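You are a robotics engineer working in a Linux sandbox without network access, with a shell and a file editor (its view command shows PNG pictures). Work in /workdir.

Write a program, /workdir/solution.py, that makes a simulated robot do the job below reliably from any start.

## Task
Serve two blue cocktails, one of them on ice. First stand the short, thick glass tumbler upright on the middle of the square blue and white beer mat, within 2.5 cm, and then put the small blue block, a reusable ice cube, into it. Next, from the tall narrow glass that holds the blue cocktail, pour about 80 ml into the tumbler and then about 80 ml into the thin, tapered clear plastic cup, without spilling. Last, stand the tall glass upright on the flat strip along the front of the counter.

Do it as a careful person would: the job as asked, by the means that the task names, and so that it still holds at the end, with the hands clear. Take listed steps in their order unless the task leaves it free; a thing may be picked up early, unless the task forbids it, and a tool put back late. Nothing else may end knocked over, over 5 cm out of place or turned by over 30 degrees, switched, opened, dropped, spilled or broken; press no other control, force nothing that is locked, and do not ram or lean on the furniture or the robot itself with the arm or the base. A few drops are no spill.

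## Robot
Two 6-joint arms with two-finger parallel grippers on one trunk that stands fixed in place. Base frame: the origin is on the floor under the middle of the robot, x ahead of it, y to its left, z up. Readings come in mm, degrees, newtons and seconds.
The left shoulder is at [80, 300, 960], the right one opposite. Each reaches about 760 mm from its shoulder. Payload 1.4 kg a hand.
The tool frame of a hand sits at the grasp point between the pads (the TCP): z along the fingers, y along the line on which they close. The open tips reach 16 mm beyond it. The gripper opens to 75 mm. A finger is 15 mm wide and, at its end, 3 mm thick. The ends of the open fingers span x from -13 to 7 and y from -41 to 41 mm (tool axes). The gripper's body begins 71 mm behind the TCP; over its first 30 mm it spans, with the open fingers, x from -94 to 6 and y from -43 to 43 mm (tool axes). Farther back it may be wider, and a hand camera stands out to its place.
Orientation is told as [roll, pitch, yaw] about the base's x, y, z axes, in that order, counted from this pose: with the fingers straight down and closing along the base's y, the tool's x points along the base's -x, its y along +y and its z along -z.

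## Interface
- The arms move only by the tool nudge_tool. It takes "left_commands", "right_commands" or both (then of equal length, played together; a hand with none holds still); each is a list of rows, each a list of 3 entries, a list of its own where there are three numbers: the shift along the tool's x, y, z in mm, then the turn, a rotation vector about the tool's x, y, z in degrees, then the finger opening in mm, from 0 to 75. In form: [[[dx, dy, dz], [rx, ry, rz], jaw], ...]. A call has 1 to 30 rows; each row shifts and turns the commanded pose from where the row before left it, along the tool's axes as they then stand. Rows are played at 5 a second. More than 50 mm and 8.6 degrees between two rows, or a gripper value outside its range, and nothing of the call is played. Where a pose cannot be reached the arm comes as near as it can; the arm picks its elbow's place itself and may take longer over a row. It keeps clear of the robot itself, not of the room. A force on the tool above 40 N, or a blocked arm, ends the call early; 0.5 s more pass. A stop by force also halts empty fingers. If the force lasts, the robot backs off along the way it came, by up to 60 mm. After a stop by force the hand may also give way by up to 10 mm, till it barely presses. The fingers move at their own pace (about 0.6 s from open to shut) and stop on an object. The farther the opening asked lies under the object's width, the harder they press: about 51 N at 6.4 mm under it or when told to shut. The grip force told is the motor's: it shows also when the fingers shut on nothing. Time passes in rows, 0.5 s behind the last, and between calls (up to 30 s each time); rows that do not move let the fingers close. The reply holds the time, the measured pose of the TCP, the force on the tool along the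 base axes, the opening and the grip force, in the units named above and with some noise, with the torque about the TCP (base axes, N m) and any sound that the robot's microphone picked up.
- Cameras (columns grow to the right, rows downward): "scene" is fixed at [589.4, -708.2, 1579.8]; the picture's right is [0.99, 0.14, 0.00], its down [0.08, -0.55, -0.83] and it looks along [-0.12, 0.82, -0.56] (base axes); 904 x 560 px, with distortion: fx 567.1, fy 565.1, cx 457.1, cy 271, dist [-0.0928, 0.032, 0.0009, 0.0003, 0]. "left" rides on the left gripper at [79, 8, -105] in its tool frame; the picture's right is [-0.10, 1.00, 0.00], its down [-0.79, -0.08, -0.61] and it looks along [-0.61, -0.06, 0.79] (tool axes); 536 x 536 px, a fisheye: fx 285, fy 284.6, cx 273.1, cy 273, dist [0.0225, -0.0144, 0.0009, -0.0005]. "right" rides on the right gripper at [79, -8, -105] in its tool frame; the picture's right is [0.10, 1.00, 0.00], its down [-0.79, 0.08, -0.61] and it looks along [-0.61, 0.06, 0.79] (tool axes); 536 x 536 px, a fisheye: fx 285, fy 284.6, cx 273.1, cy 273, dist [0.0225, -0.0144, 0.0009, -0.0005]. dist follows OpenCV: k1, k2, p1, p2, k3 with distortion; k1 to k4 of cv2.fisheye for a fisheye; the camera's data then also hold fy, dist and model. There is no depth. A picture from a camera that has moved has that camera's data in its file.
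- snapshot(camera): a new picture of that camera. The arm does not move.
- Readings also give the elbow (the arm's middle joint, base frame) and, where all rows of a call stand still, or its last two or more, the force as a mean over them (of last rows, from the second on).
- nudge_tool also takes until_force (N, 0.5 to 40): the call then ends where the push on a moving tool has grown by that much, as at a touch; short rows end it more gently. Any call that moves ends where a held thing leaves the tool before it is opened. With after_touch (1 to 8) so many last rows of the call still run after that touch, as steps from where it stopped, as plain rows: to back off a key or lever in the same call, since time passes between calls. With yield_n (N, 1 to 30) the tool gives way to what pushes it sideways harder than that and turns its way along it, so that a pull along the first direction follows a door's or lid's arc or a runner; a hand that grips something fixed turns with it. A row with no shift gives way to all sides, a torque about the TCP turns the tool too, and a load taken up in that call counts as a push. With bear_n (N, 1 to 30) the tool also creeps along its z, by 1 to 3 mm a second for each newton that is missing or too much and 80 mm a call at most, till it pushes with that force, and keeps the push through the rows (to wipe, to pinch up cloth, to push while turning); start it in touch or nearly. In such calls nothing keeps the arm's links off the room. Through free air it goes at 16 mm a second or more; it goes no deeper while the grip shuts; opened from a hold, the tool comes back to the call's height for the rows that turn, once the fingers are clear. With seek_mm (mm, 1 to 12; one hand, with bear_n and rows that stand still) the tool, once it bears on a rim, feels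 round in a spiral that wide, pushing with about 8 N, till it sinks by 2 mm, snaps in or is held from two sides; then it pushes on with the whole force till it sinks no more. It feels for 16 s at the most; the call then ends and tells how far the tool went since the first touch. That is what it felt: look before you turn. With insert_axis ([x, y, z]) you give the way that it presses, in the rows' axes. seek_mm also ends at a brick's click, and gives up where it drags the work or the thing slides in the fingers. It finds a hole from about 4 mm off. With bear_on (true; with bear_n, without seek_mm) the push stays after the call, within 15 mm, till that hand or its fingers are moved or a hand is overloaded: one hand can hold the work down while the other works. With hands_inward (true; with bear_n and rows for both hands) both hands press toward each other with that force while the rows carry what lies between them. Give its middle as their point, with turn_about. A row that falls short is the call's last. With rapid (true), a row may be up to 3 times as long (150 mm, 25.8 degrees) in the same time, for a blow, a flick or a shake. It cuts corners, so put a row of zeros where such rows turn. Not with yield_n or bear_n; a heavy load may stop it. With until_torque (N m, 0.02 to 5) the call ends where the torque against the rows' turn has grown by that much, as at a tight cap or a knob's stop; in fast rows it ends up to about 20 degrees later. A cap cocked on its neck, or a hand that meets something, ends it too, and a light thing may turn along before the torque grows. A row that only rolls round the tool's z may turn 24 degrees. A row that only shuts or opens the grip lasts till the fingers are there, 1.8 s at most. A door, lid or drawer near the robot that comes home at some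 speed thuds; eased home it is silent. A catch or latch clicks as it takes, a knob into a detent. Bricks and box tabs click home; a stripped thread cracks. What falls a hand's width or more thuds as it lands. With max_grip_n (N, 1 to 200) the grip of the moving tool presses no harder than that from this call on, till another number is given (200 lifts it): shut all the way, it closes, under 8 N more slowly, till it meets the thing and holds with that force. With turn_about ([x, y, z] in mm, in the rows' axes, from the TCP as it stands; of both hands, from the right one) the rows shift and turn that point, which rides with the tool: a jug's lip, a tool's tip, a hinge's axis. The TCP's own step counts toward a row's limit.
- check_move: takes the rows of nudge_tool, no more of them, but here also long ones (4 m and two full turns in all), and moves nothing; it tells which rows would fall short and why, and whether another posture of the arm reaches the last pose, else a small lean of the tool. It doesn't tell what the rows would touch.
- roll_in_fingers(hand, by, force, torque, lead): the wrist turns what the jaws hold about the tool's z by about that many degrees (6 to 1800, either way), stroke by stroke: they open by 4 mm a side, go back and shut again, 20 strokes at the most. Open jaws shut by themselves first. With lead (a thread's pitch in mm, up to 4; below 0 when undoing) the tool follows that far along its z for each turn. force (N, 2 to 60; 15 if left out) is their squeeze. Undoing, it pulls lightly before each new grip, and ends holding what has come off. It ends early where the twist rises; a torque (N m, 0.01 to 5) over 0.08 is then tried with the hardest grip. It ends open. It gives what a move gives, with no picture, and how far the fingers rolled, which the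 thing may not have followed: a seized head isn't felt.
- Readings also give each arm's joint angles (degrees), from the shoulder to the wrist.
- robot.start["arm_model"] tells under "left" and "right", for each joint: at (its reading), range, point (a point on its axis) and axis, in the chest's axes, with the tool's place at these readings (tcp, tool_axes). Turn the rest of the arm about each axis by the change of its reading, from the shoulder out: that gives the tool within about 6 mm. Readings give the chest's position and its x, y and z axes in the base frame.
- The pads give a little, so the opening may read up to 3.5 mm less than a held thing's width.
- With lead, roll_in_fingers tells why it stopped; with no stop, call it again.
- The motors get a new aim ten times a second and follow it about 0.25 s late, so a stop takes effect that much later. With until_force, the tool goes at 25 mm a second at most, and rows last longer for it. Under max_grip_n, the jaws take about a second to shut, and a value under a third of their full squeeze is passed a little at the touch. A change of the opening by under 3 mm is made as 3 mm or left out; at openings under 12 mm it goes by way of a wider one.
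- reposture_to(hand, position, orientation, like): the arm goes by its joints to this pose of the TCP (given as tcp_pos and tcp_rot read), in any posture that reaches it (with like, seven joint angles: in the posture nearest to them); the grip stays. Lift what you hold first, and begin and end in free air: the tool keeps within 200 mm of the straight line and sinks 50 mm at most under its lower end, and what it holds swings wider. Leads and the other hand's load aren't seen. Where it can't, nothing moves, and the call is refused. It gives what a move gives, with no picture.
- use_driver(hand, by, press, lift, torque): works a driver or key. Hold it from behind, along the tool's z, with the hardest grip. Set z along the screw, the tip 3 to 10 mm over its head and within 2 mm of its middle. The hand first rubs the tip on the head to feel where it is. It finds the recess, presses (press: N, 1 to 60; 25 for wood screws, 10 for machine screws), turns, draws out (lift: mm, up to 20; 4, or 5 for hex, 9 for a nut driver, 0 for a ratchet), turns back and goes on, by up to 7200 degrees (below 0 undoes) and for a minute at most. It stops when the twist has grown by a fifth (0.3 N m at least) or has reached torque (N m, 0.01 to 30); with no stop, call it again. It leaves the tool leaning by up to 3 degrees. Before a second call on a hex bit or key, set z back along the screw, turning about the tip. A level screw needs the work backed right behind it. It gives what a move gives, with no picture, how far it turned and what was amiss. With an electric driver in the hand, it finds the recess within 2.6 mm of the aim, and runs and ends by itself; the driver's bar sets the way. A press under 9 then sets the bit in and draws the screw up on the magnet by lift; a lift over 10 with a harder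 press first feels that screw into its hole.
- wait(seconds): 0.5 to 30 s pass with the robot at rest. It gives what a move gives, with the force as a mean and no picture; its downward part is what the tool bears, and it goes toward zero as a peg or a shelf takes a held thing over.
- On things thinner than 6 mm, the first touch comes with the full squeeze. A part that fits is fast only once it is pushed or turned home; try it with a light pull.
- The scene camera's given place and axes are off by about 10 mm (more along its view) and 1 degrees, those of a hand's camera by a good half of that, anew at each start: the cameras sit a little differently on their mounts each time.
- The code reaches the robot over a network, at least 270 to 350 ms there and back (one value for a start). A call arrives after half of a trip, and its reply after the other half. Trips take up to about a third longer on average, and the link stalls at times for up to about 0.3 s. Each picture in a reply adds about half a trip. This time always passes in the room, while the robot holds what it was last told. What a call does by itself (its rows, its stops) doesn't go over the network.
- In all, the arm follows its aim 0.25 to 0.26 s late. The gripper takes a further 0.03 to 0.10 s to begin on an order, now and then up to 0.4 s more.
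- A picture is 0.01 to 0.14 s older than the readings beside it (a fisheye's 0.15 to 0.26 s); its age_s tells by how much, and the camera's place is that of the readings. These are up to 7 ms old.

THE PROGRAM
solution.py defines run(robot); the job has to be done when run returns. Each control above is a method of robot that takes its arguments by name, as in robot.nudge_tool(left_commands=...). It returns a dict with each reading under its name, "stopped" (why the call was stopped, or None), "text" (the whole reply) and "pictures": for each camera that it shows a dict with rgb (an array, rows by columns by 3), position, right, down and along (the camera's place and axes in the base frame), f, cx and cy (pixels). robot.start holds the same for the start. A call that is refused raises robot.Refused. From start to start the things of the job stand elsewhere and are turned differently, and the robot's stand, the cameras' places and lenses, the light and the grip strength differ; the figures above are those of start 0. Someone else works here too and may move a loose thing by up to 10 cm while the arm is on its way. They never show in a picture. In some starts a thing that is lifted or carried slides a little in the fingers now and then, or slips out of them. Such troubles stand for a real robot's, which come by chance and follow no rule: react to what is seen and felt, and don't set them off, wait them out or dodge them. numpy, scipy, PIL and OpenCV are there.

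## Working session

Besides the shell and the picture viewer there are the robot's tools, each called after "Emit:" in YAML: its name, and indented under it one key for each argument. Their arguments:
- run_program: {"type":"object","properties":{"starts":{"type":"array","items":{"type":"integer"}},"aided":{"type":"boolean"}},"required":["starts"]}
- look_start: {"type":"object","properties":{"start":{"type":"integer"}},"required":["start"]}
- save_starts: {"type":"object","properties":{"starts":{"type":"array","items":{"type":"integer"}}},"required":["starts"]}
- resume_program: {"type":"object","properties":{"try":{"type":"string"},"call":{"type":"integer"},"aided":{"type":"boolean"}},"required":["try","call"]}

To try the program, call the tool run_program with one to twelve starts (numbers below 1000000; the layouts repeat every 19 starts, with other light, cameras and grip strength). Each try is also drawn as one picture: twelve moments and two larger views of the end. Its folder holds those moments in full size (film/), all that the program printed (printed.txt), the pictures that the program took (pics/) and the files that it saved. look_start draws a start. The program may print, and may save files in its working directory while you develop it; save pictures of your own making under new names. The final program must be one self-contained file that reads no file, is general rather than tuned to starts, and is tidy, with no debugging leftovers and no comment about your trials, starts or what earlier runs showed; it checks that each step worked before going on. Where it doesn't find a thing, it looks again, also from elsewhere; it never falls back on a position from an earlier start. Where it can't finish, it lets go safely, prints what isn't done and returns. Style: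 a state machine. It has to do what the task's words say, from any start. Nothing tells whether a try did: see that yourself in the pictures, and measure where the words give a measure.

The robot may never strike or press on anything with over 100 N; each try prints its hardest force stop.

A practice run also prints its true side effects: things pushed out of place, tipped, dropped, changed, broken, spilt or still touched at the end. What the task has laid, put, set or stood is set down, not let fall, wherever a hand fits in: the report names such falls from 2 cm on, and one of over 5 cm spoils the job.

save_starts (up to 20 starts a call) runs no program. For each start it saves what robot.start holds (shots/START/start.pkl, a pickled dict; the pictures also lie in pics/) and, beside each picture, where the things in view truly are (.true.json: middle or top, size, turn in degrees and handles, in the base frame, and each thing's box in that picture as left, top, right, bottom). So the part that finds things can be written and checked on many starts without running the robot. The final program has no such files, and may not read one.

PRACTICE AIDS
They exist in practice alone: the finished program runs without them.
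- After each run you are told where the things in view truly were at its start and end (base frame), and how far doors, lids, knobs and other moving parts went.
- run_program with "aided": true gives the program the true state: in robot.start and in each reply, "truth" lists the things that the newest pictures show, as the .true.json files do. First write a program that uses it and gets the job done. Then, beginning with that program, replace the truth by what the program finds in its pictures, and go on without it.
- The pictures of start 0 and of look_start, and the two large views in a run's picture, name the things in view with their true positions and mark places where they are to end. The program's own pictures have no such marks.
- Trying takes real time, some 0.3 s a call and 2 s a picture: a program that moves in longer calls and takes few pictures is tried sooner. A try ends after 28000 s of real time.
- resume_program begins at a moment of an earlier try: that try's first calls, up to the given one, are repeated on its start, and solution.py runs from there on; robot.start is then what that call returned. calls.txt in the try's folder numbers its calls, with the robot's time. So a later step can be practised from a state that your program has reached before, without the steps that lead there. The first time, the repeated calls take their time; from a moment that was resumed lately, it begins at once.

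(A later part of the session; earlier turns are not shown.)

```bash
cd /workdir && python3 dev/ends.py runs/025_* && cat runs/025_start9014/calls.txt | cut -c1-160 | head -80; cat src/k_job.py
```

```text
1 3.2 s nudge_tool
2 3.6 s snapshot
3 7.1 s nudge_tool
4 7.4 s snapshot
5 8.0 s snapshot
6 12.3 s nudge_tool
7 12.7 s snapshot
8 16.1 s nudge_tool
9 18.6 s nudge_tool
10 19.1 s snapshot
11 23.0 s nudge_tool
12 23.4 s snapshot
13 27.5 s nudge_tool
14 27.8 s snapshot
15 35.7 s nudge_tool
16 39.1 s nudge_tool
17 39.5 s snapshot
18 43.2 s snapshot
19 47.6 s nudge_tool
20 48.9 s nudge_tool
21 51.7 s nudge_tool
22 52.1 s snapshot
23 54.7 s nudge_tool
24 56.4 s nudge_tool
25 58.1 s nudge_tool
26 58.5 s snapshot
27 61.5 s nudge_tool
28 63.1 s nudge_tool
29 64.3 s nudge_tool
30 67.4 s nudge_tool
31 67.7 s snapshot
32 69.8 s nudge_tool
33 72.6 s nudge_tool
34 73.0 s snapshot
35 74.7 s wait
36 76.7 s nudge_tool
37 77.0 s snapshot
38 78.7 s wait
39 81.4 s nudge_tool
40 81.7 s snapshot
41 83.4 s wait
42 85.9 s nudge_tool
43 86.2 s snapshot
44 88.0 s wait
45 89.9 s nudge_tool
46 90.2 s snapshot
47 91.9 s wait
48 94.1 s nudge_tool
49 94.5 s snapshot
50 96.2 s wait
51 98.1 s nudge_tool
52 98.4 s snapshot
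53 100.2 s wait
54 102.6 s nudge_tool
55 103.0 s snapshot
56 104.7 s wait
57 106.5 s nudge_tool
58 106.9 s snapshot
59 108.6 s wait
60 110.3 s nudge_tool
61 110.7 s snapshot
62 114.2 s nudge_tool
63 114.6 s snapshot
64 116.6 s nudge_tool
65 118.3 s nudge_tool
66 120.3 s nudge_tool
67 121.9 s nudge_tool
68 124.8 s nudge_tool
69 126.0 s nudge_tool
70 128.6 s nudge_tool
71 131.4 s nudge_tool


# ---------------------------------------------------------------- the job

class Job:
    """The state machine. Each state is a method that returns the next state, or None at the end."""

    SERVING = 80.0   # ml
    STEPS, SETBACKS = 80, 10   # after so many of either, the job is given up

    def __init__(self, robot):
        self.robot, self.crew = robot, Crew(robot)
        self.world, self.planner = self.crew.world, self.crew.planner
        self.shifts = 0                             # how often a thing was moved to make room
        self.vain_searches = 0
        self.iced = self.glass_stood = False
        self.served = {"tumbler": 0.0, "cup": 0.0}  # ml
        self.volume = None                          # ml in the tall glass
        self.pour = None                            # the way to pour into the vessel that is next
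        self.lag = 1.9                              # tilt that a pour needs beyond the reckoned one
        self.tipped = None                          # the steepest tilt of a pour that is not yet gauged

    def run(self):
        state, steps, setbacks = self.prepare, 0, 0
        while state and setbacks < self.SETBACKS + 3:
            steps += 1
            try:
                state = state() if steps < self.STEPS and setbacks < self.SETBACKS else self.give_up()
            except (Setback, self.robot.Refused) as setback:
                print(f"Setback: {setback}")
                state, setbacks = self.recover, setbacks + 1
        for name, served in self.served.items():
            print(f"Poured into the {name}: {served:.0f} ml")
        for step in self.undone():
            print(f"Not done: {step}")

    # -- what is left to do

    def off_mat(self):
        """Whether the tumbler has to be stood on the mat; with the ice in it, only if it is near the limit."""
        places = self.world.places
        return (not {"tumbler", "mat"} <= places.keys()
                or flat_distance(places["tumbler"], places["mat"]) > (22 if self.iced else 17))

    def thirsty(self):
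        return [name for name, served in self.served.items() if served < self.SERVING - 7]

    def undone(self):
        return (["standing the tumbler on the mat"] * self.off_mat()
                + ["putting the ice cube into the tumbler"] * (not self.iced)
                + [f"pouring into the {name}" for name in self.thirsty()]
                + ["standing the tall glass on the strip"] * (not self.glass_stood))

    def choose(self):
        """The first step that isn't done."""
        load = self.crew.hand.load
        if self.world.confirmed != SHAPES.keys():
            return self.survey
        if load and load.name == "glass":
            if self.tipped is not None:
                return self.gauge_glass
            return self.aim_pour if self.iced and self.thirsty() else self.stand_glass
        if load:
            return self.place_tumbler if load.name == "tumbler" else self.lower_cube
        if not self.iced and "cube" not in self.world.places:
            return self.check_ice
        if self.off_mat():
            return self.take_tumbler
        if not self.iced:
            return self.take_cube
        return self.take_glass if self.thirsty() or not self.glass_stood else self.finish

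    # -- states

    def prepare(self):
        for hand in self.crew.hands:
            position, axes = hand.aim
            hand.move([(at_height(position, max(position[2], 1000)), axes), self.crew.rest(hand)])
            hand.calibrate()
        return self.survey

    def survey(self):
        world, scene = self.world, self.crew.glance()
        for name in ("glass", "tumbler", "mat", "cube", "cup"):
            if name not in world.confirmed and not self.crew.search(name, scene):
                print(f"The {name} can't be found")
                self.vain_searches += 1
                return self.survey if self.vain_searches < 3 else self.give_up
        if world.strip is None:
            world.strip = np.array([world.places[name][0] for name in ("glass", "tumbler", "mat", "cube")])
        return self.choose()

    def take(self, name, onward):
        """Picks a thing up or, where that can't be done, makes room for it."""
        self.crew.glance()
        if self.planner.grasp(self.crew.hands, name, onward):
            self.crew.pick(name, onward)
        else:
            self.make_room(name, onward)

    def make_room(self, name, onward):
        """Moves the tall glass away if that helps, or else the thing itself, if need be after its neighbours."""
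        hands, planner, places = self.crew.hands, self.planner, self.world.places
        self.shifts += 1
        if self.shifts > 4:
            raise Setback(f"no room can be made for the {name}")
        if name != "glass":
            glass = places.pop("glass")
            helps = planner.grasp(hands, name, onward)
            places["glass"] = glass
            if helps:
                return self.move_away("glass", name)
        for other in sorted(places.keys() - {name, "mat", "cup"}, key=lambda k: flat_distance(places[k], places[name])):
            spots = self.handy_spots(name, onward)
            if planner.grasp(hands, name, lambda hand, load: planner.placing(hand, load, spots)[1]):
                break
            self.move_away(other, name)
        self.crew.carry(name, self.handy_spots(name, onward))

    def handy_spots(self, name, onward):
        """Free places for a thing that both hands reach; if there are any, those from which the job can go on."""
        places, spots, handy = self.world.places, self.planner.free_spots(name, [-40, 0], np.arange(-150, 151, 30)), []
        place = places[name]
        for spot in spots:
            places[name] = np.r_[spot, place[3]]
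            if self.planner.grasp(self.crew.hands, name, onward):
                handy.append(spot)
        places[name] = place
        return handy or spots

    def move_away(self, name, other):
        places = self.world.places
        spots = self.planner.free_spots(name, [0], np.arange(-480, 121 if name == "glass" else 361, 30))
        self.crew.carry(name, [spot for spot in spots
                               if min(flat_distance(spot, places[k]) for k in (other, "mat")) > 200])

    def take_tumbler(self):
        self.take("tumbler", lambda hand, load: self.planner.placing(hand, load, [self.world.top("mat")])[1])
        return self.choose()

    def place_tumbler(self):
        crew, hand = self.crew, self.crew.hand
        crew.close_in("mat", lambda: raised(self.planner.placing(hand, hand.load, [self.world.top("mat")])[0], LIFT))
        crew.stand_at([self.world.top("mat")])
        crew.inspect("tumbler", hand.aim)
        return self.choose()

    def cube_placing(self, hand, load):
        return self.planner.placing(hand, load, [self.world.top("tumbler") - 45 * UP], ["tumbler"])

    def take_cube(self):
        self.take("cube", lambda hand, load: self.cube_placing(hand, load)[1])
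        return self.choose()

    def lower_cube(self):
        crew, hand = self.crew, self.crew.hand
        crew.find_seat(crew.close_in("tumbler", lambda: raised(self.cube_placing(hand, hand.load)[0], 65)))
        (_, axes), comfort = self.cube_placing(hand, hand.load)
        if comfort < -1.5:
            crew.stand_at(self.planner.free_spots("cube", [-40, 0], np.arange(-240, 241, 30)))
            return self.choose()
        hover = self.world.top("tumbler") + 12 * UP - axes @ hand.load.foot, axes
        crew.go(raised(hover, 6))
        hand.move([hover], speed=40.0)
        hand.settle(1.5, 1.2)
        opening = hand.load.width + 7
        depth = self.room_for_fingers(hover, opening)
        try:
            for share, tries in ((0.5, 1), (1.0, 0)):
                hand.move([raised(hover, -share * depth)], speed=35.0)
                crew.check_hold()
                if hand.error()[0][2] < -12:
                    raise Setback("the cube caught on the rim")
                hand.settle(2.0, 2.0, tries)
            hand.grip(opening)
            crew.unload()
        finally:
            hand.move([raised(hover, 6)], speed=60.0, weight=0.0, trim=np.zeros(6))
        hand.grip(OPENINGS["cube"])
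        return self.check_ice

    def check_ice(self):
        """Looks whether the tumbler's inside is blue; if not, the cube has to be found again."""
        crew, pose = self.crew, self.crew.hand.aim
        for higher in (0, 50, 100):
            view = crew.inspect("tumbler", raised(pose, higher))
            inside = np.stack(combinations((-9, 0, 9), (-9, 0, 9), (28, 38, 48)), 1)
            pixels = view.project(self.world.places["tumbler"][None, :3] + inside)
            if np.mean(view.sees(pixels) & (sample(view.channels["blue"], pixels) > 0.15)) > 0.6:
                self.iced = True
                self.world.confirmed.add("cube")
                break
        else:
            self.world.forget("cube")
        return self.choose()

    def room_for_fingers(self, pose, opening):
        """How far the tool can sink from a pose before the fingers meet the tumbler's rim or the cube its floor."""
        layers = FINGER.reshape(-1, 6, 3)
        points = np.linspace(layers[:-1], layers[1:], 12).reshape(-1, 3)
        points = posed(both_fingers(points, opening), *pose) - self.world.top("tumbler")
        to_floor = (pose[0] + pose[1] @ self.crew.hand.load.foot)[2] - COUNTER - 18
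        return min(points[np.hypot(points[:, 0], points[:, 1]) > 35.5, 2].min(), to_floor)

    def take_glass(self):
        def onward(hand, load):
            comforts = [self.planner.pour(hand, load, name)[1] for name in self.thirsty()] + [10]
            return min(comforts[0], max(min(comforts), 1))

        self.take("glass", onward)
        self.glass_stood = False
        return self.choose()

    def aim_pour(self):
        """Plans the next pour and makes sure that its vessel stands where the plan has it."""
        hand, target = self.crew.hand, self.thirsty()[0]
        self.pour, comfort = self.planner.pour(hand, hand.load, target)
        if comfort <= 0:
            return self.stand_glass
        self.crew.inspect(target, self.beside_vessel())
        return self.gauge_glass if self.pour.holds(self.world) else self.aim_pour

    def beside_vessel(self):
        positions, axes = self.pour.poses(self.world, self.crew.hand.load, np.zeros(1))
        return positions[0], axes[0]

    def gauge_glass(self):
        """Before and after each pour: how the glass sits in the fingers and how much has left it."""
        hand, target, poured = self.crew.hand, self.pour.target, self.tipped is not None
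        seat, volume = hand.load.axes, self.read_level()
        if volume is None and not poured:
            return self.stand_glass
        if volume is None:
            volume = self.likely_volume()[1]
        if poured or self.served[target]:
            self.served[target] += self.volume - volume
        if poured:
            change = np.clip(self.tipped - brimming_tilt(volume), -3, 7) - self.lag
            trust = np.interp(np.linalg.norm(turn_vector(seat.T @ hand.load.axes)), [0.8, 2.2], [0.6, 0])
            self.lag += trust * (change if self.volume - volume > 6 else max(change, 0))
        self.volume, self.tipped, self.crew.weights["glass"] = volume, None, glass_weight(volume)
        if poured or target not in self.thirsty() or not self.pour.holds(self.world):
            return self.choose()
        if hand.holds_badly() or (hand.load.slid() > 6 and not floor_shows(hand)):
            return self.stand_glass
        return self.tip_glass

    def read_level(self):
        """The ml in the glass, or None. A reading counts if it is as expected or agrees with one from elsewhere."""
        crew, hand, readings = self.crew, self.crew.hand, []
        for higher in (0, 35, 70, 105):
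            crew.go(self.planner.above(hand, self.beside_vessel(), higher))
            view = crew.observe()[0]
            if not crew.find_seat(view):
                continue
            bounds, expected = self.likely_volume()
            volume, score = CloseUp(hand.in_tool_axes(view)).volume(hand.load, UP @ hand.pose()[1], bounds, expected)
            if score < 0.42:
                continue
            alike = [reading for reading in readings if abs(reading - volume) < 6]
            if alike or expected is not None and abs(volume - expected) < 8:
                return np.mean([volume, *alike])
            readings.append(volume)
        return None

    def likely_volume(self):
        """The bounds of what the glass can hold now, and what it most likely holds."""
        if self.volume is None:
            return (120, 320), None
        if self.tipped is None:
            return (self.volume - 20, self.volume + 20), self.volume
        left = min(self.volume, capacity(max(self.tipped - self.lag, 1)))
        return (left - 35, self.volume + 12), left

    def tip_glass(self):
        """Tips the glass briskly to the brink, checks its seat there, then tips it slowly on and back.

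        The first pour into a vessel stays well short of a serving.
        """
        crew, hand, served = self.crew, self.crew.hand, self.served[self.pour.target]
        portion = self.SERVING - served - (28 if served < 25 else 0)
        tilt = min(brimming_tilt(self.volume - portion) + self.lag, 87)

        def sweep(end, rate, **options):
            start = hand.load.tilt(hand.aim[1])
            tilts = np.linspace(start, end, 2 + int(abs(end - start) / 4))[1:]
            hand.move(list(zip(*self.pour.poses(self.world, hand.load, tilts))), 110.0, rate, **options)
            crew.check_hold()

        crew.go(self.beside_vessel())
        trim = hand.trim
        try:
            sweep(brimming_tilt(self.volume) + self.lag - 6, 22.0)
            hand.settle(3.0, 1.0, tries=2)
            crew.find_seat(hand.look(), 0.62, sideways=0.25)   # tipped, its inner wall can pass for the outer one
            if not hand.holds_badly():
                sweep(tilt, 4.0, weight=glass_weight(self.volume - portion))
                hand.reading = self.robot.wait(seconds=2.0)
        finally:
            self.tipped = hand.load.tilt(hand.pose()[1])
            sweep(0, 25.0, trim=trim)
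        return self.gauge_glass

    def stand_glass(self):
        crew = self.crew
        crew.glance()
        crew.stand_at(self.planner.free_spots("glass", [-20, 0, 20], np.arange(-480, 241, 30)))
        crew.inspect("glass", crew.hand.aim)
        self.glass_stood = not self.thirsty()
        return self.choose()

    def finish(self):
        self.crew.park()
        self.crew.glance()
        return self.choose() if self.off_mat() else None

    def recover(self):
        """After a setback: if the load is gone, lifts the hand clear and looks for it."""
        crew, hand = self.crew, self.crew.hand
        hand.reading = self.robot.wait(seconds=0.5)
        if hand.lost_load():
            name = hand.load.name
            if name != "cube":   # the cube is first sought in the tumbler
                self.world.forget(name)
            crew.unload()
            hand.move([self.planner.above(hand, hand.aim, 40)], speed=60.0, weight=0.0, trim=np.zeros(6))
            hand.grip(OPENINGS[name])
        return self.choose()

    def give_up(self):
        crew, load = self.crew, self.crew.hand.load
        self.world.confirmed = set(SHAPES)
        if load and not crew.hand.lost_load():
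            crew.stand_at([crew.origin], -np.inf)
        crew.unload()
        crew.park()


def run(robot):
    Job(robot).run()
```

View /workdir/runs/025_start9014/film.png

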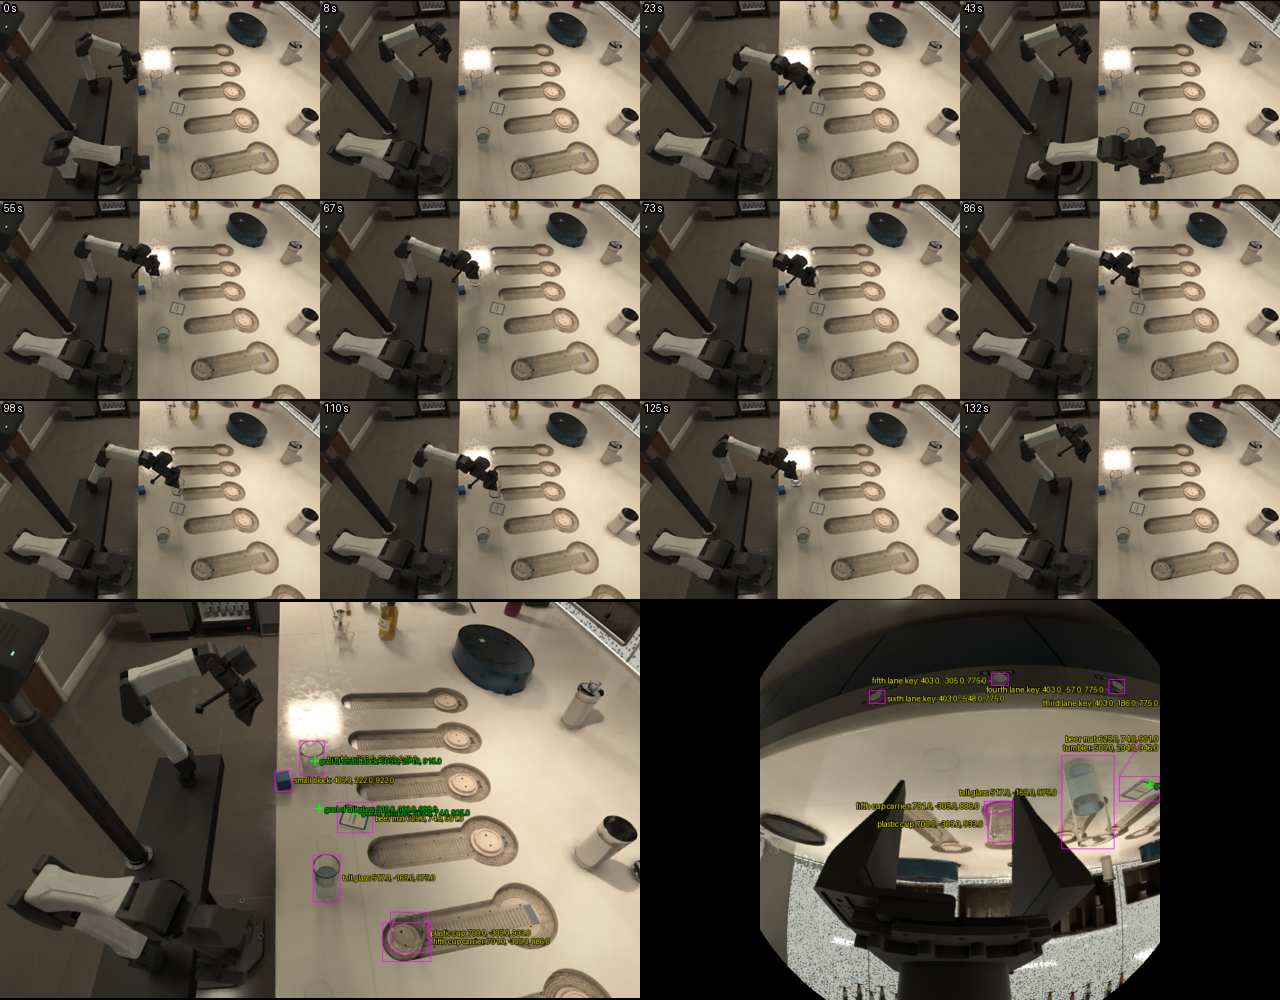

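```bash
cd /workdir && cat src/j_crew.py src/h_plan.py
```

```text
# ---------------------------------------------------------------- looking, taking and setting down

class Crew:
    """The two hands and the scene camera, with what they do for more than one step of the job."""

    HELD_WIDTHS = {"tumbler": (SHUT, 14.0), "cube": (39.0, 50.0), "glass": (55.0, 67.0)}
    FAINT, CLEAR = 0.55, 0.72   # how well a thing must show where it is expected, and elsewhere

    def __init__(self, robot):
        self.hands = [Hand(robot, "left", 1), Hand(robot, "right", -1)]
        self.scene = SceneCamera(robot)
        self.world = Map([self.scene, *self.hands])
        self.planner = Planner(self.world)
        self.hand = self.hands[1]   # the one at work; the other is parked
        self.weights = {name: shape.weight for name, shape in SHAPES.items()}
        self.origin = None          # where its load stood

    # -- going about

    @staticmethod
    def rest(hand):
        return np.array([311.0, 367.0 * hand.side, 1075.0]), attitude(15 * hand.side, 25)

    def go(self, pose):
        hand = self.hand
        if np.linalg.norm(pose[0] - hand.aim[0]) + 100 * np.linalg.norm(pose[1] - hand.aim[1]) < 0.5:
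            return
        if hand.load:
            hand.move(self.planner.route(hand, pose), 110.0, 25.0, weight=self.weights[hand.load.name])
            self.check_hold()
        else:
            hand.move(self.planner.route(hand, pose), 170.0, 35.0, weight=0.0, trim=np.zeros(6))

    def park(self):
        self.go(self.rest(self.hand))

    def use(self, hand):
        if hand is not self.hand:
            self.park()
            self.hand = hand

    # -- looking

    def sightings(self, view, name, region, expected=None):
        """Where a thing may show in a region of a view, the likeliest first, but not where another one stands."""
        places, shape, clean = self.world.places, SHAPES[name], copy.copy(view)
        others = places.keys() - {name, "mat"}
        clean.usable = view.usable.copy()
        for other in others - {"cube"}:
            ring = view.project(places[other][:3] + SHAPES[other].outline(None)[0])
            cv2.polylines(clean.usable, [np.rint(ring).astype(np.int32)], True, 0, 5)
            if name == "mat":
                clean.hide(view.project(places[other][:3] + 0.9 * SHAPES[other].hull()), 0)

        def has_room(place):
            return all(flat_distance(place, places[k]) > shape.radius + SHAPES[k].radius - 22 for k in others)

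        lifts, leeway = (shape.lifts, 30) if view.fisheye else ((0,), 55 if shape.height < 50 else 35)
        return [sighting for sighting in find(clean, shape, region, lifts, leeway, expected)
                if name == "mat" or has_room(sighting.place)]

    def accept(self, view, name, sightings, least):
        """Enters the first sighting on the map that shows well enough and can be true. Returns whether one did."""
        return any(sighting.score >= least and self.world.absorb(view, name, sighting) for sighting in sightings)

    def spot(self, view, name, region, least, expected=None):
        return self.accept(view, name, self.sightings(view, name, region, expected), least)

    def update(self, view, name):
        """Seeks a thing where the map has it, then farther off. Returns whether it was found."""
        place = self.world.places[name].copy()
        return (self.spot(view, name, around(place, min(25 + 2 * self.world.doubt(name), 70)), self.FAINT, place)
                or self.spot(view, name, around(place, 130), self.CLEAR))

    def glance(self):
        """Brings the map up to date from the scene camera. The cup is too faint for that."""
        view = self.scene.look()
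        for name in SHAPES:
            if name != "cup" and name in self.world.places:
                self.update(view, name)
            elif name != "cup" and name not in self.world.confirmed:
                self.spot(view, name, WORK_AREA, 0.6)
        return view

    def observe(self, wanted=None):
        """Takes a picture with the hand at work and notes all that shows well. Returns it and the names found."""
        hand, world, found = self.hand, self.world, set()
        world.loosen(hand, 0.12)
        view = hand.look()
        position, axes = hand.pose()
        for name in [name for name in SHAPES if name in world.places]:
            shape = SHAPES[name]
            share, distance, slope = self.planner.sights(hand, position[None], axes[None], name, world.places[name])
            shows = share > 0.6 and distance < shape.farthest_view - 10 and slope > shape.lowest_view
            if (shows or name == wanted) and self.update(view, name):
                found.add(name)
        world.confirmed |= found
        return view, found

    def inspect(self, name, near):
        """Looks at a thing from about a pose and, if it doesn't show, again from elsewhere. Returns the view."""
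        for higher in (0, 70, 140):
            pose, cost = self.planner.vantage(self.hand, name, self.world.places[name], raised(near, higher))
            if cost < np.inf:
                self.go(pose)
                view, found = self.observe(name)
                if name in found:
                    return view
            self.glance()
        self.world.forget(name)
        raise Setback(f"the {name} can't be seen where it stood")

    def close_in(self, name, near):
        """Looks at a thing from about the pose that near() gives for it, till it is found where it was."""
        for _ in range(4):
            before = self.world.top(name)
            view = self.inspect(name, near())
            if flat_distance(before, self.world.top(name)) < 25:
                return view
        raise Setback(f"the {name} doesn't stay put")

    def search(self, name, scene):
        """Looks for a thing where the map has it, where the scene camera suggests, then all over. True if found."""
        shape, world, looked = SHAPES[name], self.world, []
        level = COUNTER + shape.foot
        guesses = [world.places[name].copy()] if name in world.places else []
        guesses += shape.candidates(scene, WORK_AREA, np.array([level]), 3)
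        guesses += list(np.stack(combinations((690, 480), (-200, 0, 200, -400, 400), [level], [0]), 1))
        for guess in guesses:
            if all(flat_distance(guess, done) > 70 for done in looked):
                looked.append(guess)
                if self.look_for(name, guess):
                    world.confirmed.add(name)
                    return True
        return False

    def look_for(self, name, guess):
        """Looks towards a place, and again from elsewhere while a thing shows faintly. Returns whether it is found."""
        for higher in (0, 50, 50):
            options = [(*self.planner.vantage(hand, name, guess, raised(hand.aim, higher)), hand)
                       for hand in ([self.hand] if self.hand.load else self.hands)]
            pose, cost, hand = min(options, key=lambda option: option[1] + (option[2] is not self.hand))
            if cost == np.inf:
                break
            self.use(hand)
            self.go(pose)
            view, found = self.observe()
            if name in found:
                return True
            self.world.forget(name)
            sightings = self.sightings(view, name, WORK_AREA)
            if self.accept(view, name, sightings, self.CLEAR):
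                return True
            if not sightings or sightings[0].score < self.FAINT:
                break
            guess = np.r_[sightings[0].place[:2], guess[2], sightings[0].place[3]]
        return False

    # -- taking and setting down

    def check_hold(self):
        if self.hand.lost_load():
            raise Setback(f"the {self.hand.load.name} slipped out")

    def find_seat(self, view, least=0.53, **options):
        """Notes how the load sits in the fingers, from a view of the hand's camera. Returns whether it showed."""
        hand = self.hand
        view = hand.masked(hand.in_tool_axes(view), hand.width(), None)
        load, score = SEATS[hand.load.name](view, hand.load, **options)
        if score > least:
            hand.load, hand.centre = load, load.centre()
        return score > least

    def choose_grasp(self, hands, name, onward):
        grasp = self.planner.grasp(hands, name, onward)
        if not grasp:
            raise Setback(f"the {name} can't be taken")
        return grasp

    def last_look(self, name):
        """Where a thing just before the open fingers stands, or None if it isn't about where the map has it."""
        hand, place = self.hand, self.world.places[name]
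        if name == "glass":
            view, (position, axes) = hand.in_tool_axes(hand.look()), hand.pose()
            load = Load(name, (place[:3] - position) @ axes, axes.T, GLASS_PITCH)
            load, score = CloseUp(view).locate(load, np.array([4, 6, 6, 2, 2.0]))
            seen = position + axes @ (load.foot + GLASS_GRIP * load.axes[:, 2])
            return np.r_[seen[:2], place[2:]] if score > 0.52 else None
        view, found = self.observe()
        if name not in found and fit(view, SHAPES[name], self.world.places[name]).score < 0.4:
            return None
        return self.world.places[name]

    def approach(self, name, onward):
        """Brings a hand to where it is ready to take a thing, and makes sure of the thing. Returns the grasp."""
        def ready():
            grasp = self.choose_grasp(self.hands, name, onward)
            self.use(grasp.hand)
            grasp.hand.grip(OPENINGS[name])
            return grasp.ready

        for _ in range(3):
            self.close_in(name, ready)
            grasp, planned = self.choose_grasp([self.hand], name, onward), self.world.top(name)
            self.go(grasp.ready)
            self.hand.settle()
            place = self.last_look(name)
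            if place is not None and flat_distance(place, planned) < 12:
                self.world.places[name] = place
                return grasp._replace(pose=(grasp.pose[0] + self.world.top(name) - planned, grasp.pose[1]))
        raise Setback(f"the {name} doesn't show before the fingers")

    def pick(self, name, onward):
        """Takes a thing and lifts it, with a grasp from which the job can go on (see Planner.grasp)."""
        grasp, world = self.approach(name, onward), self.world
        hand, (narrowest, widest) = grasp.hand, self.HELD_WIDTHS[name]
        try:
            hand.move([grasp.pose], speed=60.0)
            hand.settle(tries=2)
            position, axes = hand.pose()
            width = hand.grip(0.0)
            if not narrowest < width < widest:
                raise Setback(f"the fingers missed the {name}")
        except Setback:
            hand.grip(OPENINGS[name])
            hand.move([grasp.ready], speed=60.0)
            raise
        foot = (world.places[name][:3] - position) @ axes
        foot[1] = grasp.load.foot[1]
        hand.load = grasp.load._replace(foot=foot, width=width, seat=foot)
        hand.centre = hand.load.centre()
        self.origin = world.places.pop(name)[:3]
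        world.loosen(hand, 0.2)
        hand.move([raised(grasp.pose, LIFT)], speed=30.0, weight=self.weights[name])
        self.check_hold()
        shows = self.find_seat(hand.look())
        if hand.holds_badly() or (name == "glass" and not shows):
            pose = self.origin - axes @ hand.load.foot, axes
            self.let_go(self.feel_down(pose) if name == "glass" else pose)
            raise Setback(f"the {name} slid in the fingers")
        hand.settle(4.0, 2.0, tries=2)

    def stand_at(self, spots, least=0.0):
        """Stands the load on the handiest of some spots, if that is comfortable enough."""
        hand = self.hand
        pose, comfort = self.planner.placing(hand, hand.load, spots)
        if comfort < least:
            raise Setback(f"there is no place for the {hand.load.name}")
        spot = pose[0] + pose[1] @ hand.load.foot
        self.go(raised(pose, LIFT))
        self.find_seat(hand.look())
        axes = hand.load.upright(bearing(pose[1][:, 1]) - 90)
        pose = spot - axes @ hand.load.foot, axes
        for height, tries in ((LIFT, 2), (6, 1)):
            hand.move([raised(pose, height)], speed=40.0)
            hand.settle(3.0, 1.5, tries)
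        self.let_go(pose)

    def carry(self, name, spots):
        """Moves a thing to the handiest of some spots."""
        self.pick(name, lambda hand, load: self.planner.placing(hand, load, spots)[1])
        self.stand_at(spots)

    def feel_down(self, pose):
        """Lowers a load that may hang lower than it seems towards a pose. Returns the pose at which it stands."""
        hand = self.hand
        while hand.aim[0][2] > pose[0][2]:
            before = hand.pose()[0][2]
            hand.move([raised(hand.aim, -12)], speed=40.0)
            self.check_hold()
            height = hand.pose()[0][2]
            if height > max(before - 4, hand.aim[0][2] + 18):
                return at_height(pose[0], height), pose[1]
        return pose

    def let_go(self, pose):
        """Lowers the load onto the counter, on which it stands at this pose of the tool, opens and draws back."""
        hand, name = self.hand, self.hand.load.name
        hand.move([raised(pose, -6)], speed=15.0, weight=0.0, trim=np.zeros(6))
        self.check_hold()
        position, axes = hand.pose()
        hand.grip(OPENINGS[name])
        self.world.put(name, np.r_[position + axes @ hand.load.foot, bearing(axes @ hand.load.axes[:, 0])], 6.0)
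        self.unload()
        hand.move([(position, axes), (position + retreat(name, axes), axes)], speed=60.0)

    def unload(self):
        self.hand.load = None
        self.world.loosen(self.hand, 0.2)


# ---------------------------------------------------------------- planning

GLASS_PITCH, GLASS_GRIP = 75.0, 88.0   # the tool's pitch on the tall glass, and the height at which it takes it
WEDGE = 17.5                           # the pitch at which a finger's two edges slope alike
LIFT = 30.0
OPENINGS = {"tumbler": 36.0, "cube": 62.0, "glass": 75.0}


class Grasp(NamedTuple):
    merit: float
    hand: Hand
    pose: tuple
    ready: tuple   # the pose from which it is approached
    load: Load


class Pour(NamedTuple):
    """A way to tip the tall glass over a vessel."""
    target: str
    rim: np.ndarray    # the middle of its rim when this was planned
    direction: float   # the bearing in which the glass tips
    azimuth: float     # the fingers' bearing while it is upright
    back: float        # how far it is drawn in while it is upright, to spare the arm's reach

    def holds(self, world):
        return flat_distance(self.rim, world.top(self.target)) < 25

    def poses(self, world, load, tilts):
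        """The tool's poses for some tilts. The lip comes over the vessel's middle and stays clear of its rim."""
        rim, ahead, angles = world.top(self.target), heading(self.direction), np.radians(tilts)
        forward = np.interp(tilts, [0, 42, 55], [-75, -10, 0])
        height = np.maximum(np.interp(tilts, [0, 42, 55, 70, 80], [195, 61, 51, 36, 29]),
                            COUNTER + 25 + GLASS.height * np.cos(angles) - rim[2])
        upright = load.upright(self.azimuth)
        lip = load.foot + GLASS.height * load.axes[:, 2] + GLASS.ring * ahead @ upright
        axes = Rotation.from_rotvec(angles[:, None] * np.cross(UP, ahead)).as_matrix() @ upright
        drawn_in = np.interp(tilts, [0, 30], [self.back, 0])[:, None] * heading(self.azimuth)
        return rim + forward[:, None] * ahead + height[:, None] * UP - drawn_in - axes @ lip, axes


def retreat(name, axes):
    """The way from a grasp to where the open fingers are well clear of the thing."""
    if name == "glass":
        return 10 * UP - 65 * np.cross(axes[..., 1], UP)
    return 60 * UP + 0 * axes[..., 1]


def grasp_poses(name, place, radial):
    """Positions, axes and pitches of the tool for the ways to take a thing, from about the bearing `radial`."""
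    if name == "glass":
        azimuth, pitch = combinations(radial + np.arange(-60, 61, 7.5), [GLASS_PITCH])
        return place[:3] + GLASS_GRIP * UP + 0 * heading(azimuth), attitude(azimuth, pitch), pitch
    if name == "tumbler":   # pinched by its wall, which holds the better the steeper the fingers are
        azimuth, pitch, side = combinations(radial + np.arange(-60, 61, 12), (25, 35, 44, 48, 51, 54, 57, 60), (-1, 1))
        depth, aside, reach = 2 + 22 * np.cos(np.radians(pitch)), 37.5 * side, 0.7
    else:                   # by its top, so that it can be lowered far into the tumbler
        azimuth, pitch = combinations(place[3] + np.arange(4) * 90, (17, 24, 30, 35, 40, 44, 48, 52, 56))
        depth, aside, reach = np.full(len(pitch), 10.0), 0 * pitch, 2.0
    ahead = np.minimum(reach * depth * np.tan(np.radians(pitch - WEDGE)), 12)
    tips = (place[:3] + (SHAPES[name].height - depth)[:, None] * UP + aside[:, None] * heading(azimuth + 90)
            + ahead[:, None] * heading(azimuth))
    axes = attitude(azimuth, pitch)
    return tips - 16 * axes[..., 2], axes, pitch


class Planner:
    """Chooses poses and ways that the arms can reach and that keep clear of everything on the map."""

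    def __init__(self, world):
        self.world = world

    def clearance(self, hand, positions, axes, opening, load=None, ignore=()):
        middles, radii = hand.body(positions, axes, opening)
        if load:
            middles = np.concatenate([middles, posed(load.hull(), positions, axes)], -2)
            radii = np.r_[radii, np.zeros(len(load.hull()))]
        return (np.minimum(self.world.gaps(middles, ignore), middles[..., 2] - self.world.floor()) - radii).min(-1)

    def comfort(self, hand, positions, axes, opening, load=None, ignore=(), standing=False):
        """How well the hand can take each pose: up to 10, and below 0 if it can't. A `standing` load is let be."""
        clearance = self.clearance(hand, positions, axes, opening, None if standing else load, ignore)
        return np.minimum(np.minimum(hand.ease(positions, axes, load) - 2, (clearance - 6) / 2), 10)

    def hazard(self, load, positions, axes):
        """How far each pose takes a load from where it is carried safely: low, over the strip and off its edge."""
        if not load:
            return np.zeros(positions.shape[:-1])
        (x, _, z), strip = np.moveaxis(positions + axes @ load.foot, -1, 0), self.world.strip
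        near, far = min(strip.min() + 15, strip.mean() - 50), strip.mean() + 90
        return np.maximum(z - COUNTER - LIFT, 0) + 4 * np.maximum(near - x, 0) + np.maximum(x - far, 0)

    def grasp(self, hands, name, onward):
        """The best grasp on a thing, or None. onward(hand, load) tells how comfortably the job can go on from it."""
        place, opening, best, known = self.world.places[name], OPENINGS[name], None, {}
        for hand in hands:
            positions, axes, pitches = grasp_poses(name, place, bearing(place[:3] - hand.arm.base))
            ready = positions + retreat(name, axes)
            comforts = np.min([self.comfort(hand, at, axes, opening, ignore=[name]) for at in (positions, ready)], 0)
            for i in np.flatnonzero(comforts > 0):
                load = Load(name, (place[:3] - positions[i]) @ axes[i], axes[i].T @ turn([0, 0, place[3]]), pitches[i])
                kind = (hand.name, *np.round(load.foot))
                if kind not in known:
                    known[kind] = onward(hand, load)
                comfort = min(comforts[i], known[kind], hand.ease(positions[i] + LIFT * UP, axes[i], load) - 2)
                swing = np.linalg.norm(turn_vector(hand.aim[1].T @ axes[i]))
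                merit = min(comfort, 6) + 0.2 * comfort - 0.2 * pitches[i] - 0.02 * swing
                if comfort > 0 and (best is None or merit > best.merit):
                    best = Grasp(merit, hand, (positions[i], axes[i]), (ready[i], axes[i]), load)
        return best

    def placing(self, hand, load, feet, ignore=()):
        """The best pose for standing a load with its foot at one of `feet`, and how comfortable that is."""
        if not len(feet):
            return None, -np.inf
        which, swing = combinations(np.arange(len(feet)), np.arange(-70, 71, 7))
        feet, ignore = np.array(feet)[which.astype(int)], [load.name, *ignore]
        axes = load.upright(bearing(feet - hand.arm.base) + swing)
        positions, opening = feet - axes @ load.foot, OPENINGS[load.name]
        comforts = np.min([self.comfort(hand, positions, axes, opening, load, ignore, standing=True),
                           self.comfort(hand, positions + LIFT * UP, axes, opening, load, ignore, standing=True),
                           self.comfort(hand, positions + retreat(load.name, axes), axes, opening, None, ignore)], 0)
        turning = np.abs((bearing(axes[..., 1]) - bearing(hand.aim[1][:, 1]) + 180) % 360 - 180)
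        i = np.argmax(comforts - 0.02 * np.abs(swing) - 0.02 * turning
                      - 0.01 * np.linalg.norm(positions - hand.aim[0], axis=1))
        return (positions[i], axes[i]), comforts[i]

    def free_spots(self, name, depths, ys):
        """The places of a grid along the strip where a thing would stand well clear of the others and the mat."""
        spots = np.stack(combinations(self.world.strip.mean() + np.array(depths), ys, [COUNTER]), 1)
        gaps = np.minimum(self.world.gaps(spots, [name]),
                          np.linalg.norm(spots - self.world.places["mat"][:3], axis=1) - MAT.radius + 20)
        return spots[gaps > SHAPES[name].radius + 45]

    def pour(self, hand, load, target):
        """The best way to pour into a vessel, and how comfortable that is."""
        rim, tilts, best = self.world.top(target), np.array([0, 15, 30, 42, 55, 70, 84]), None
        radial, back = bearing(rim - hand.arm.base), np.clip(flat_distance(rim, hand.arm.base) - 510, 0, 130)
        for swing, aside in zip(*combinations(np.arange(-60, 61, 10), (-76, -68, -60, 60, 68, 76))):
            pour = Pour(target, rim, radial + swing + aside, radial + swing, back)
            positions, axes = pour.poses(self.world, load, tilts)
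            comfort = hand.ease(positions, axes, load).min() - 2
            if comfort > 0:
                others = self.clearance(hand, positions, axes, 62, load, ["glass", target])
                comfort = min(comfort, 10, (others.min() - 6) / 2)
            merit = comfort - 0.02 * abs(swing) - 0.1 * abs(abs(aside) - 66)
            if best is None or (comfort > 0, merit) > (best[2] > 0, best[0]):
                best = merit, pour, comfort
        return best[1:]

    def above(self, hand, pose, by):
        """A pose some way above another, drawn in or out as far as the arm's reach demands."""
        shifts = np.array([0, -30, 30, -60, 60, -90, -120])
        positions = pose[0] + by * UP + shifts[:, None] * heading(bearing(pose[0] - hand.arm.base))
        comforts = self.comfort(hand, positions, np.tile(pose[1], (len(shifts), 1, 1)), hand.opening, hand.load)
        return positions[np.argmax(np.minimum(comforts, 2))], pose[1]

    def sights(self, hand, positions, axes, name, place):
        """For many poses of a hand: the share of a thing's outline in its camera's sight, how far and how steeply."""
        shape, frame = SHAPES[name], turn([0, 0, place[3]])
        eyes = positions + axes @ hand.mount[0]
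        points = posed(shape.outline((eyes[0] - place[:3]) @ frame)[0][::5], place[:3], frame)
        pixels, view = hand.pixels((points - positions[:, None]) @ axes), hand.blank
        seen = hand.masked(view, hand.opening, hand.load).sees(pixels)
        seen &= view.sees(pixels + 0.1 * (pixels - view.middle))
        lines = points[:, None] + np.linspace(0.1, 0.9, 7)[:, None] * (eyes[:, None] - points)[:, :, None]
        seen &= self.world.gaps(lines, [name]).min(-1) > -6
        rays = eyes - place[:3] - shape.height * UP
        distances = np.linalg.norm(rays, axis=1)
        return seen.mean(1), distances, np.degrees(np.arcsin(rays[:, 2] / distances))

    def vantage(self, hand, name, place, near, count=1200):
        """A pose, `near` itself if that will do, from which the hand's camera shows a thing well, and its cost."""
        shape, draw = SHAPES[name], RANDOM.uniform
        azimuth = bearing(place[:3] - hand.arm.base) + draw(-45, 45, count)
        if hand.load:   # the camera looks up from under the fingers, so a hand that is nearly level has to nod
            axes = hand.load.upright(azimuth) @ turn([0, max(hand.load.pitch - 55, 0), 0])
        else:
            axes = attitude(azimuth, draw(15, 65, count))
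        steep = np.radians(draw(shape.lowest_view + 4, 65, count))[:, None]
        away = np.sin(steep) * UP - np.cos(steep) * heading(azimuth + draw(-40, 40, count))
        eyes = place[:3] + shape.height * UP + draw(150, shape.farthest_view - 40, count)[:, None] * away
        positions = eyes - axes @ hand.mount[0]
        positions, axes = np.concatenate([[near[0]], positions]), np.concatenate([[near[1]], axes])
        reached = hand.ease(positions, axes, hand.load) > 2
        if not reached.any():
            return None, np.inf
        positions, axes = positions[reached], axes[reached]
        travel = np.linalg.norm(positions - near[0], axis=1) / 120 + np.linalg.norm(axes - near[1], axis=(1, 2))
        comforts = self.comfort(hand, positions, axes, hand.opening, hand.load)
        shares, distances, slopes = self.sights(hand, positions, axes, name, place)
        costs = (travel + np.maximum(distances - 220, 0) / 50 + np.maximum(shape.lowest_view + 12 - slopes, 0) / 6
                 + 7 * (1 - shares) - (comforts + 3 * (travel == 0)) / 4)
        if hand.load:
            way = np.linalg.norm(positions - hand.aim[0], axis=1) + np.linalg.norm(positions - near[0], axis=1)
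            hazards = np.maximum(self.hazard(hand.load, positions, axes), self.hazard(hand.load, *near))
            costs += way / 100 + hazards / 40
        costs[(comforts < 5 * (travel > 0)) | (shares < 0.65) | (slopes < shape.lowest_view)
              | (distances > shape.farthest_view - 30)] = np.inf
        i = np.argmin(costs)
        return (positions[i], axes[i]), costs[i]

    def route(self, hand, goal, count=150):
        """Poses that lead the hand to `goal` within its reach, with room to spare and little hazard to its load."""
        start, draw = hand.aim, RANDOM.uniform
        frames = blend([start, goal], np.array([0.0, 1.0]), np.linspace(0, 1, 101))[1]
        marks = np.linspace(0, 3, 31)
        mixing = np.stack([np.interp(marks, np.arange(4), corner) for corner in np.eye(4)], 1)
        best, way = -np.inf, None
        for attempt, boldness in enumerate((0.0, 0.5, 1.0, 1.0, *[1.5, 1.2] * 8)):
            n = count if boldness else 1
            shares = np.stack([np.zeros(n), draw(0, 0.4, n), draw(0.6, 1, n), np.ones(n)], 1)
            corners = start[0] + shares[..., None] * (goal[0] - start[0])
            outward = unit((corners[:, 1:3] - hand.arm.base) * [1, 1, 0])
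            lifts = draw(-10, 170, (n, 2, 1)) * (draw(0, 1, (n, 1, 1)) < 0.6)
            corners[:, 1:3] += boldness * (lifts * UP + draw(-140, 120, (n, 2, 1)) * outward
                                           + draw(-50, 50, (n, 2, 1)) * np.cross(UP, outward))
            shares[:, 1:3] += boldness * draw(-0.4, 0.4, (n, 2))
            if way:   # half of the tries vary the best way so far
                corners[::2, 1:3] = way[0] + draw(-40, 40, (n // 2, 2, 3)) * draw(0.2, 1, (n // 2, 1, 1))
                shares[::2, 1:3] = way[1] + draw(-0.1, 0.1, (n // 2, 2))
            shares = np.clip(shares, 0, 1)
            positions, axes = mixing @ corners, frames[np.rint(100 * shares @ mixing.T).astype(int)]
            eases = hand.ease(positions, axes, hand.load)
            reached = eases.min(1) > min(1.5, eases[0, 0], max(eases[0, -1], -1)) - 0.5
            if not reached.any():
                continue
            corners, shares, positions, axes = (part[reached] for part in (corners, shares, positions, axes))
            clearances = self.clearance(hand, positions, axes, hand.opening, hand.load)
            ends = [np.minimum(clearances[:, [k]], 30) + 0.25 * np.linalg.norm(positions - pose[0], axis=2)
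                    for k, pose in ((0, start), (-1, goal))]
            shortfalls = (np.minimum(np.minimum(*ends), 30) - clearances).max(1)
            lengths = np.linalg.norm(np.diff(corners, axis=1), axis=2).sum(1)
            hazards = self.hazard(hand.load, positions, axes)
            hazards = hazards.max(1) - hazards[:, [0, -1]].max(1)
            merits = np.where(shortfalls < 12, -shortfalls - 0.015 * lengths - 0.2 * hazards, -np.inf)
            k = np.argmax(merits)
            if merits[k] > best:
                best, way, shortfall, hazard = merits[k], (corners[k, 1:3], shares[k, 1:3]), shortfalls[k], hazards[k]
            if way and shortfall < 3 and (hazard < 5 or attempt > 9):
                break
        if not way:
            raise Setback(f"the {hand.name} hand has no free way")
        return [*zip(way[0], frames[np.rint(100 * way[1]).astype(int)]), goal]
```

```bash
cd /workdir && cat dev/replay2.py; cat dev/mk.sh; ls runs/025_start9014 runs/025_start9014/pics | head -60
```

```text
"""replay2.py RUNS: volumes after each pour, from the right hand's pictures of clean runs"""
import sys,glob,json,os,pickle,numpy as np
sys.dont_write_bytecode=True
from PIL import Image
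import importlib.util
sp=importlib.util.spec_from_file_location('s','/workdir/solution.py'); m=importlib.util.module_from_spec(sp); sp.loader.exec_module(m)
def pic(f):
    j=json.load(open(f[:-4]+'.json')); j['rgb']=np.array(Image.open(f).convert('RGB')); return j
along=np.array([[0.10,1.0,0.0],[-0.79,0.08,-0.61],[-0.61,0.06,0.79]]).T; u,_,vt=np.linalg.svd(along); A0=u@vt; p0=np.array([79,-8,-105.])
for run in sys.argv[1:]:
    calls=[l.split() for l in open(run+'/calls.txt')]
    snaps=[i for i,c in enumerate(calls) if c[-1]=='snapshot']
    allf=[f for f in sorted(glob.glob(run+'/pics/*.png')) if not os.path.basename(f).startswith('000')]
    assert len(allf)==len(snaps),(len(allf),len(snaps))
    v=m.View(pic(allf[1])); v.position,v.axes=p0,A0
    sh,tw,sc=m.find_mount(v,75.); p1,A1=p0+sh,A0@tw
    ax=m.attitude(0,75.); fresh=load=m.Load('glass',(-88*m.UP)@ax,ax.T,75.); out=[]; V=None
    def read(k,bounds):
        global load
        v=m.View(pic(allf[k])); tool=v.axes@A0.T; v.position,v.axes=p1,A1
        l,s=max((m.seat_of_glass(v,x) for x in (load,fresh)),key=lambda r:r[1])
        if s<.6 or 'right' not in allf[k]: return None
        load=l; return m.CloseUp(v).volume(l,m.UP@tool,bounds,None)[0],l.lean()[1],-l.foot@l.axes[:,2]
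    for i,c in enumerate(calls):
        if c[-1]=='wait' and float(c[1])-float(calls[i-1][1])>2:
            k=int(np.searchsorted(snaps,i)); a=read(k-1,(120,260) if V is None else (V-12,V+12))
            if not a: continue
            b=read(k,(max(a[0]-75,20),a[0]+4))
            if not b: continue
            V=b[0]; out.append('%.0f-%.0f=%.0f%s'%(a[0],b[0],a[0]-b[0],'' if abs(a[1]-b[1])<1 and abs(a[2]-b[2])<1.5 else ' (piv %.1f sl %.0f)'%(b[1]-a[1],b[2]-a[2])))
    print(run[-4:],' | '.join(out),flush=True)
#!/bin/bash
cd /workdir; cat src/*.py dev/devlog.py dev/$1.py > solution.py; python3 -m py_compile solution.py
runs/025_start9014:
calls.txt
film
film.png
pics
printed.txt
solution.py

runs/025_start9014/pics:
000_left.json
000_left.png
000_right.json
000_right.png
000_scene.json
000_scene.png
002_left.json
002_left.png
005_right.json
005_right.png
006_scene.json
006_scene.png
008_right.json
008_right.png
012_left.json
012_left.png
015_left.json
015_left.png
017_left.json
017_left.png
021_right.json
021_right.png
022_scene.json
022_scene.png
027_left.json
027_left.png
032_left.json
032_left.png
039_left.json
039_left.png
043_left.json
043_left.png
046_left.json
046_left.png
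050_left.json
050_left.png
054_left.json
054_left.png
057_left.json
057_left.png
061_left.json
061_left.png
065_left.json
065_left.png
068_left.json
068_left.png
072_left.json
072_left.png
076_left.json
076_left.png
078_left.json
```

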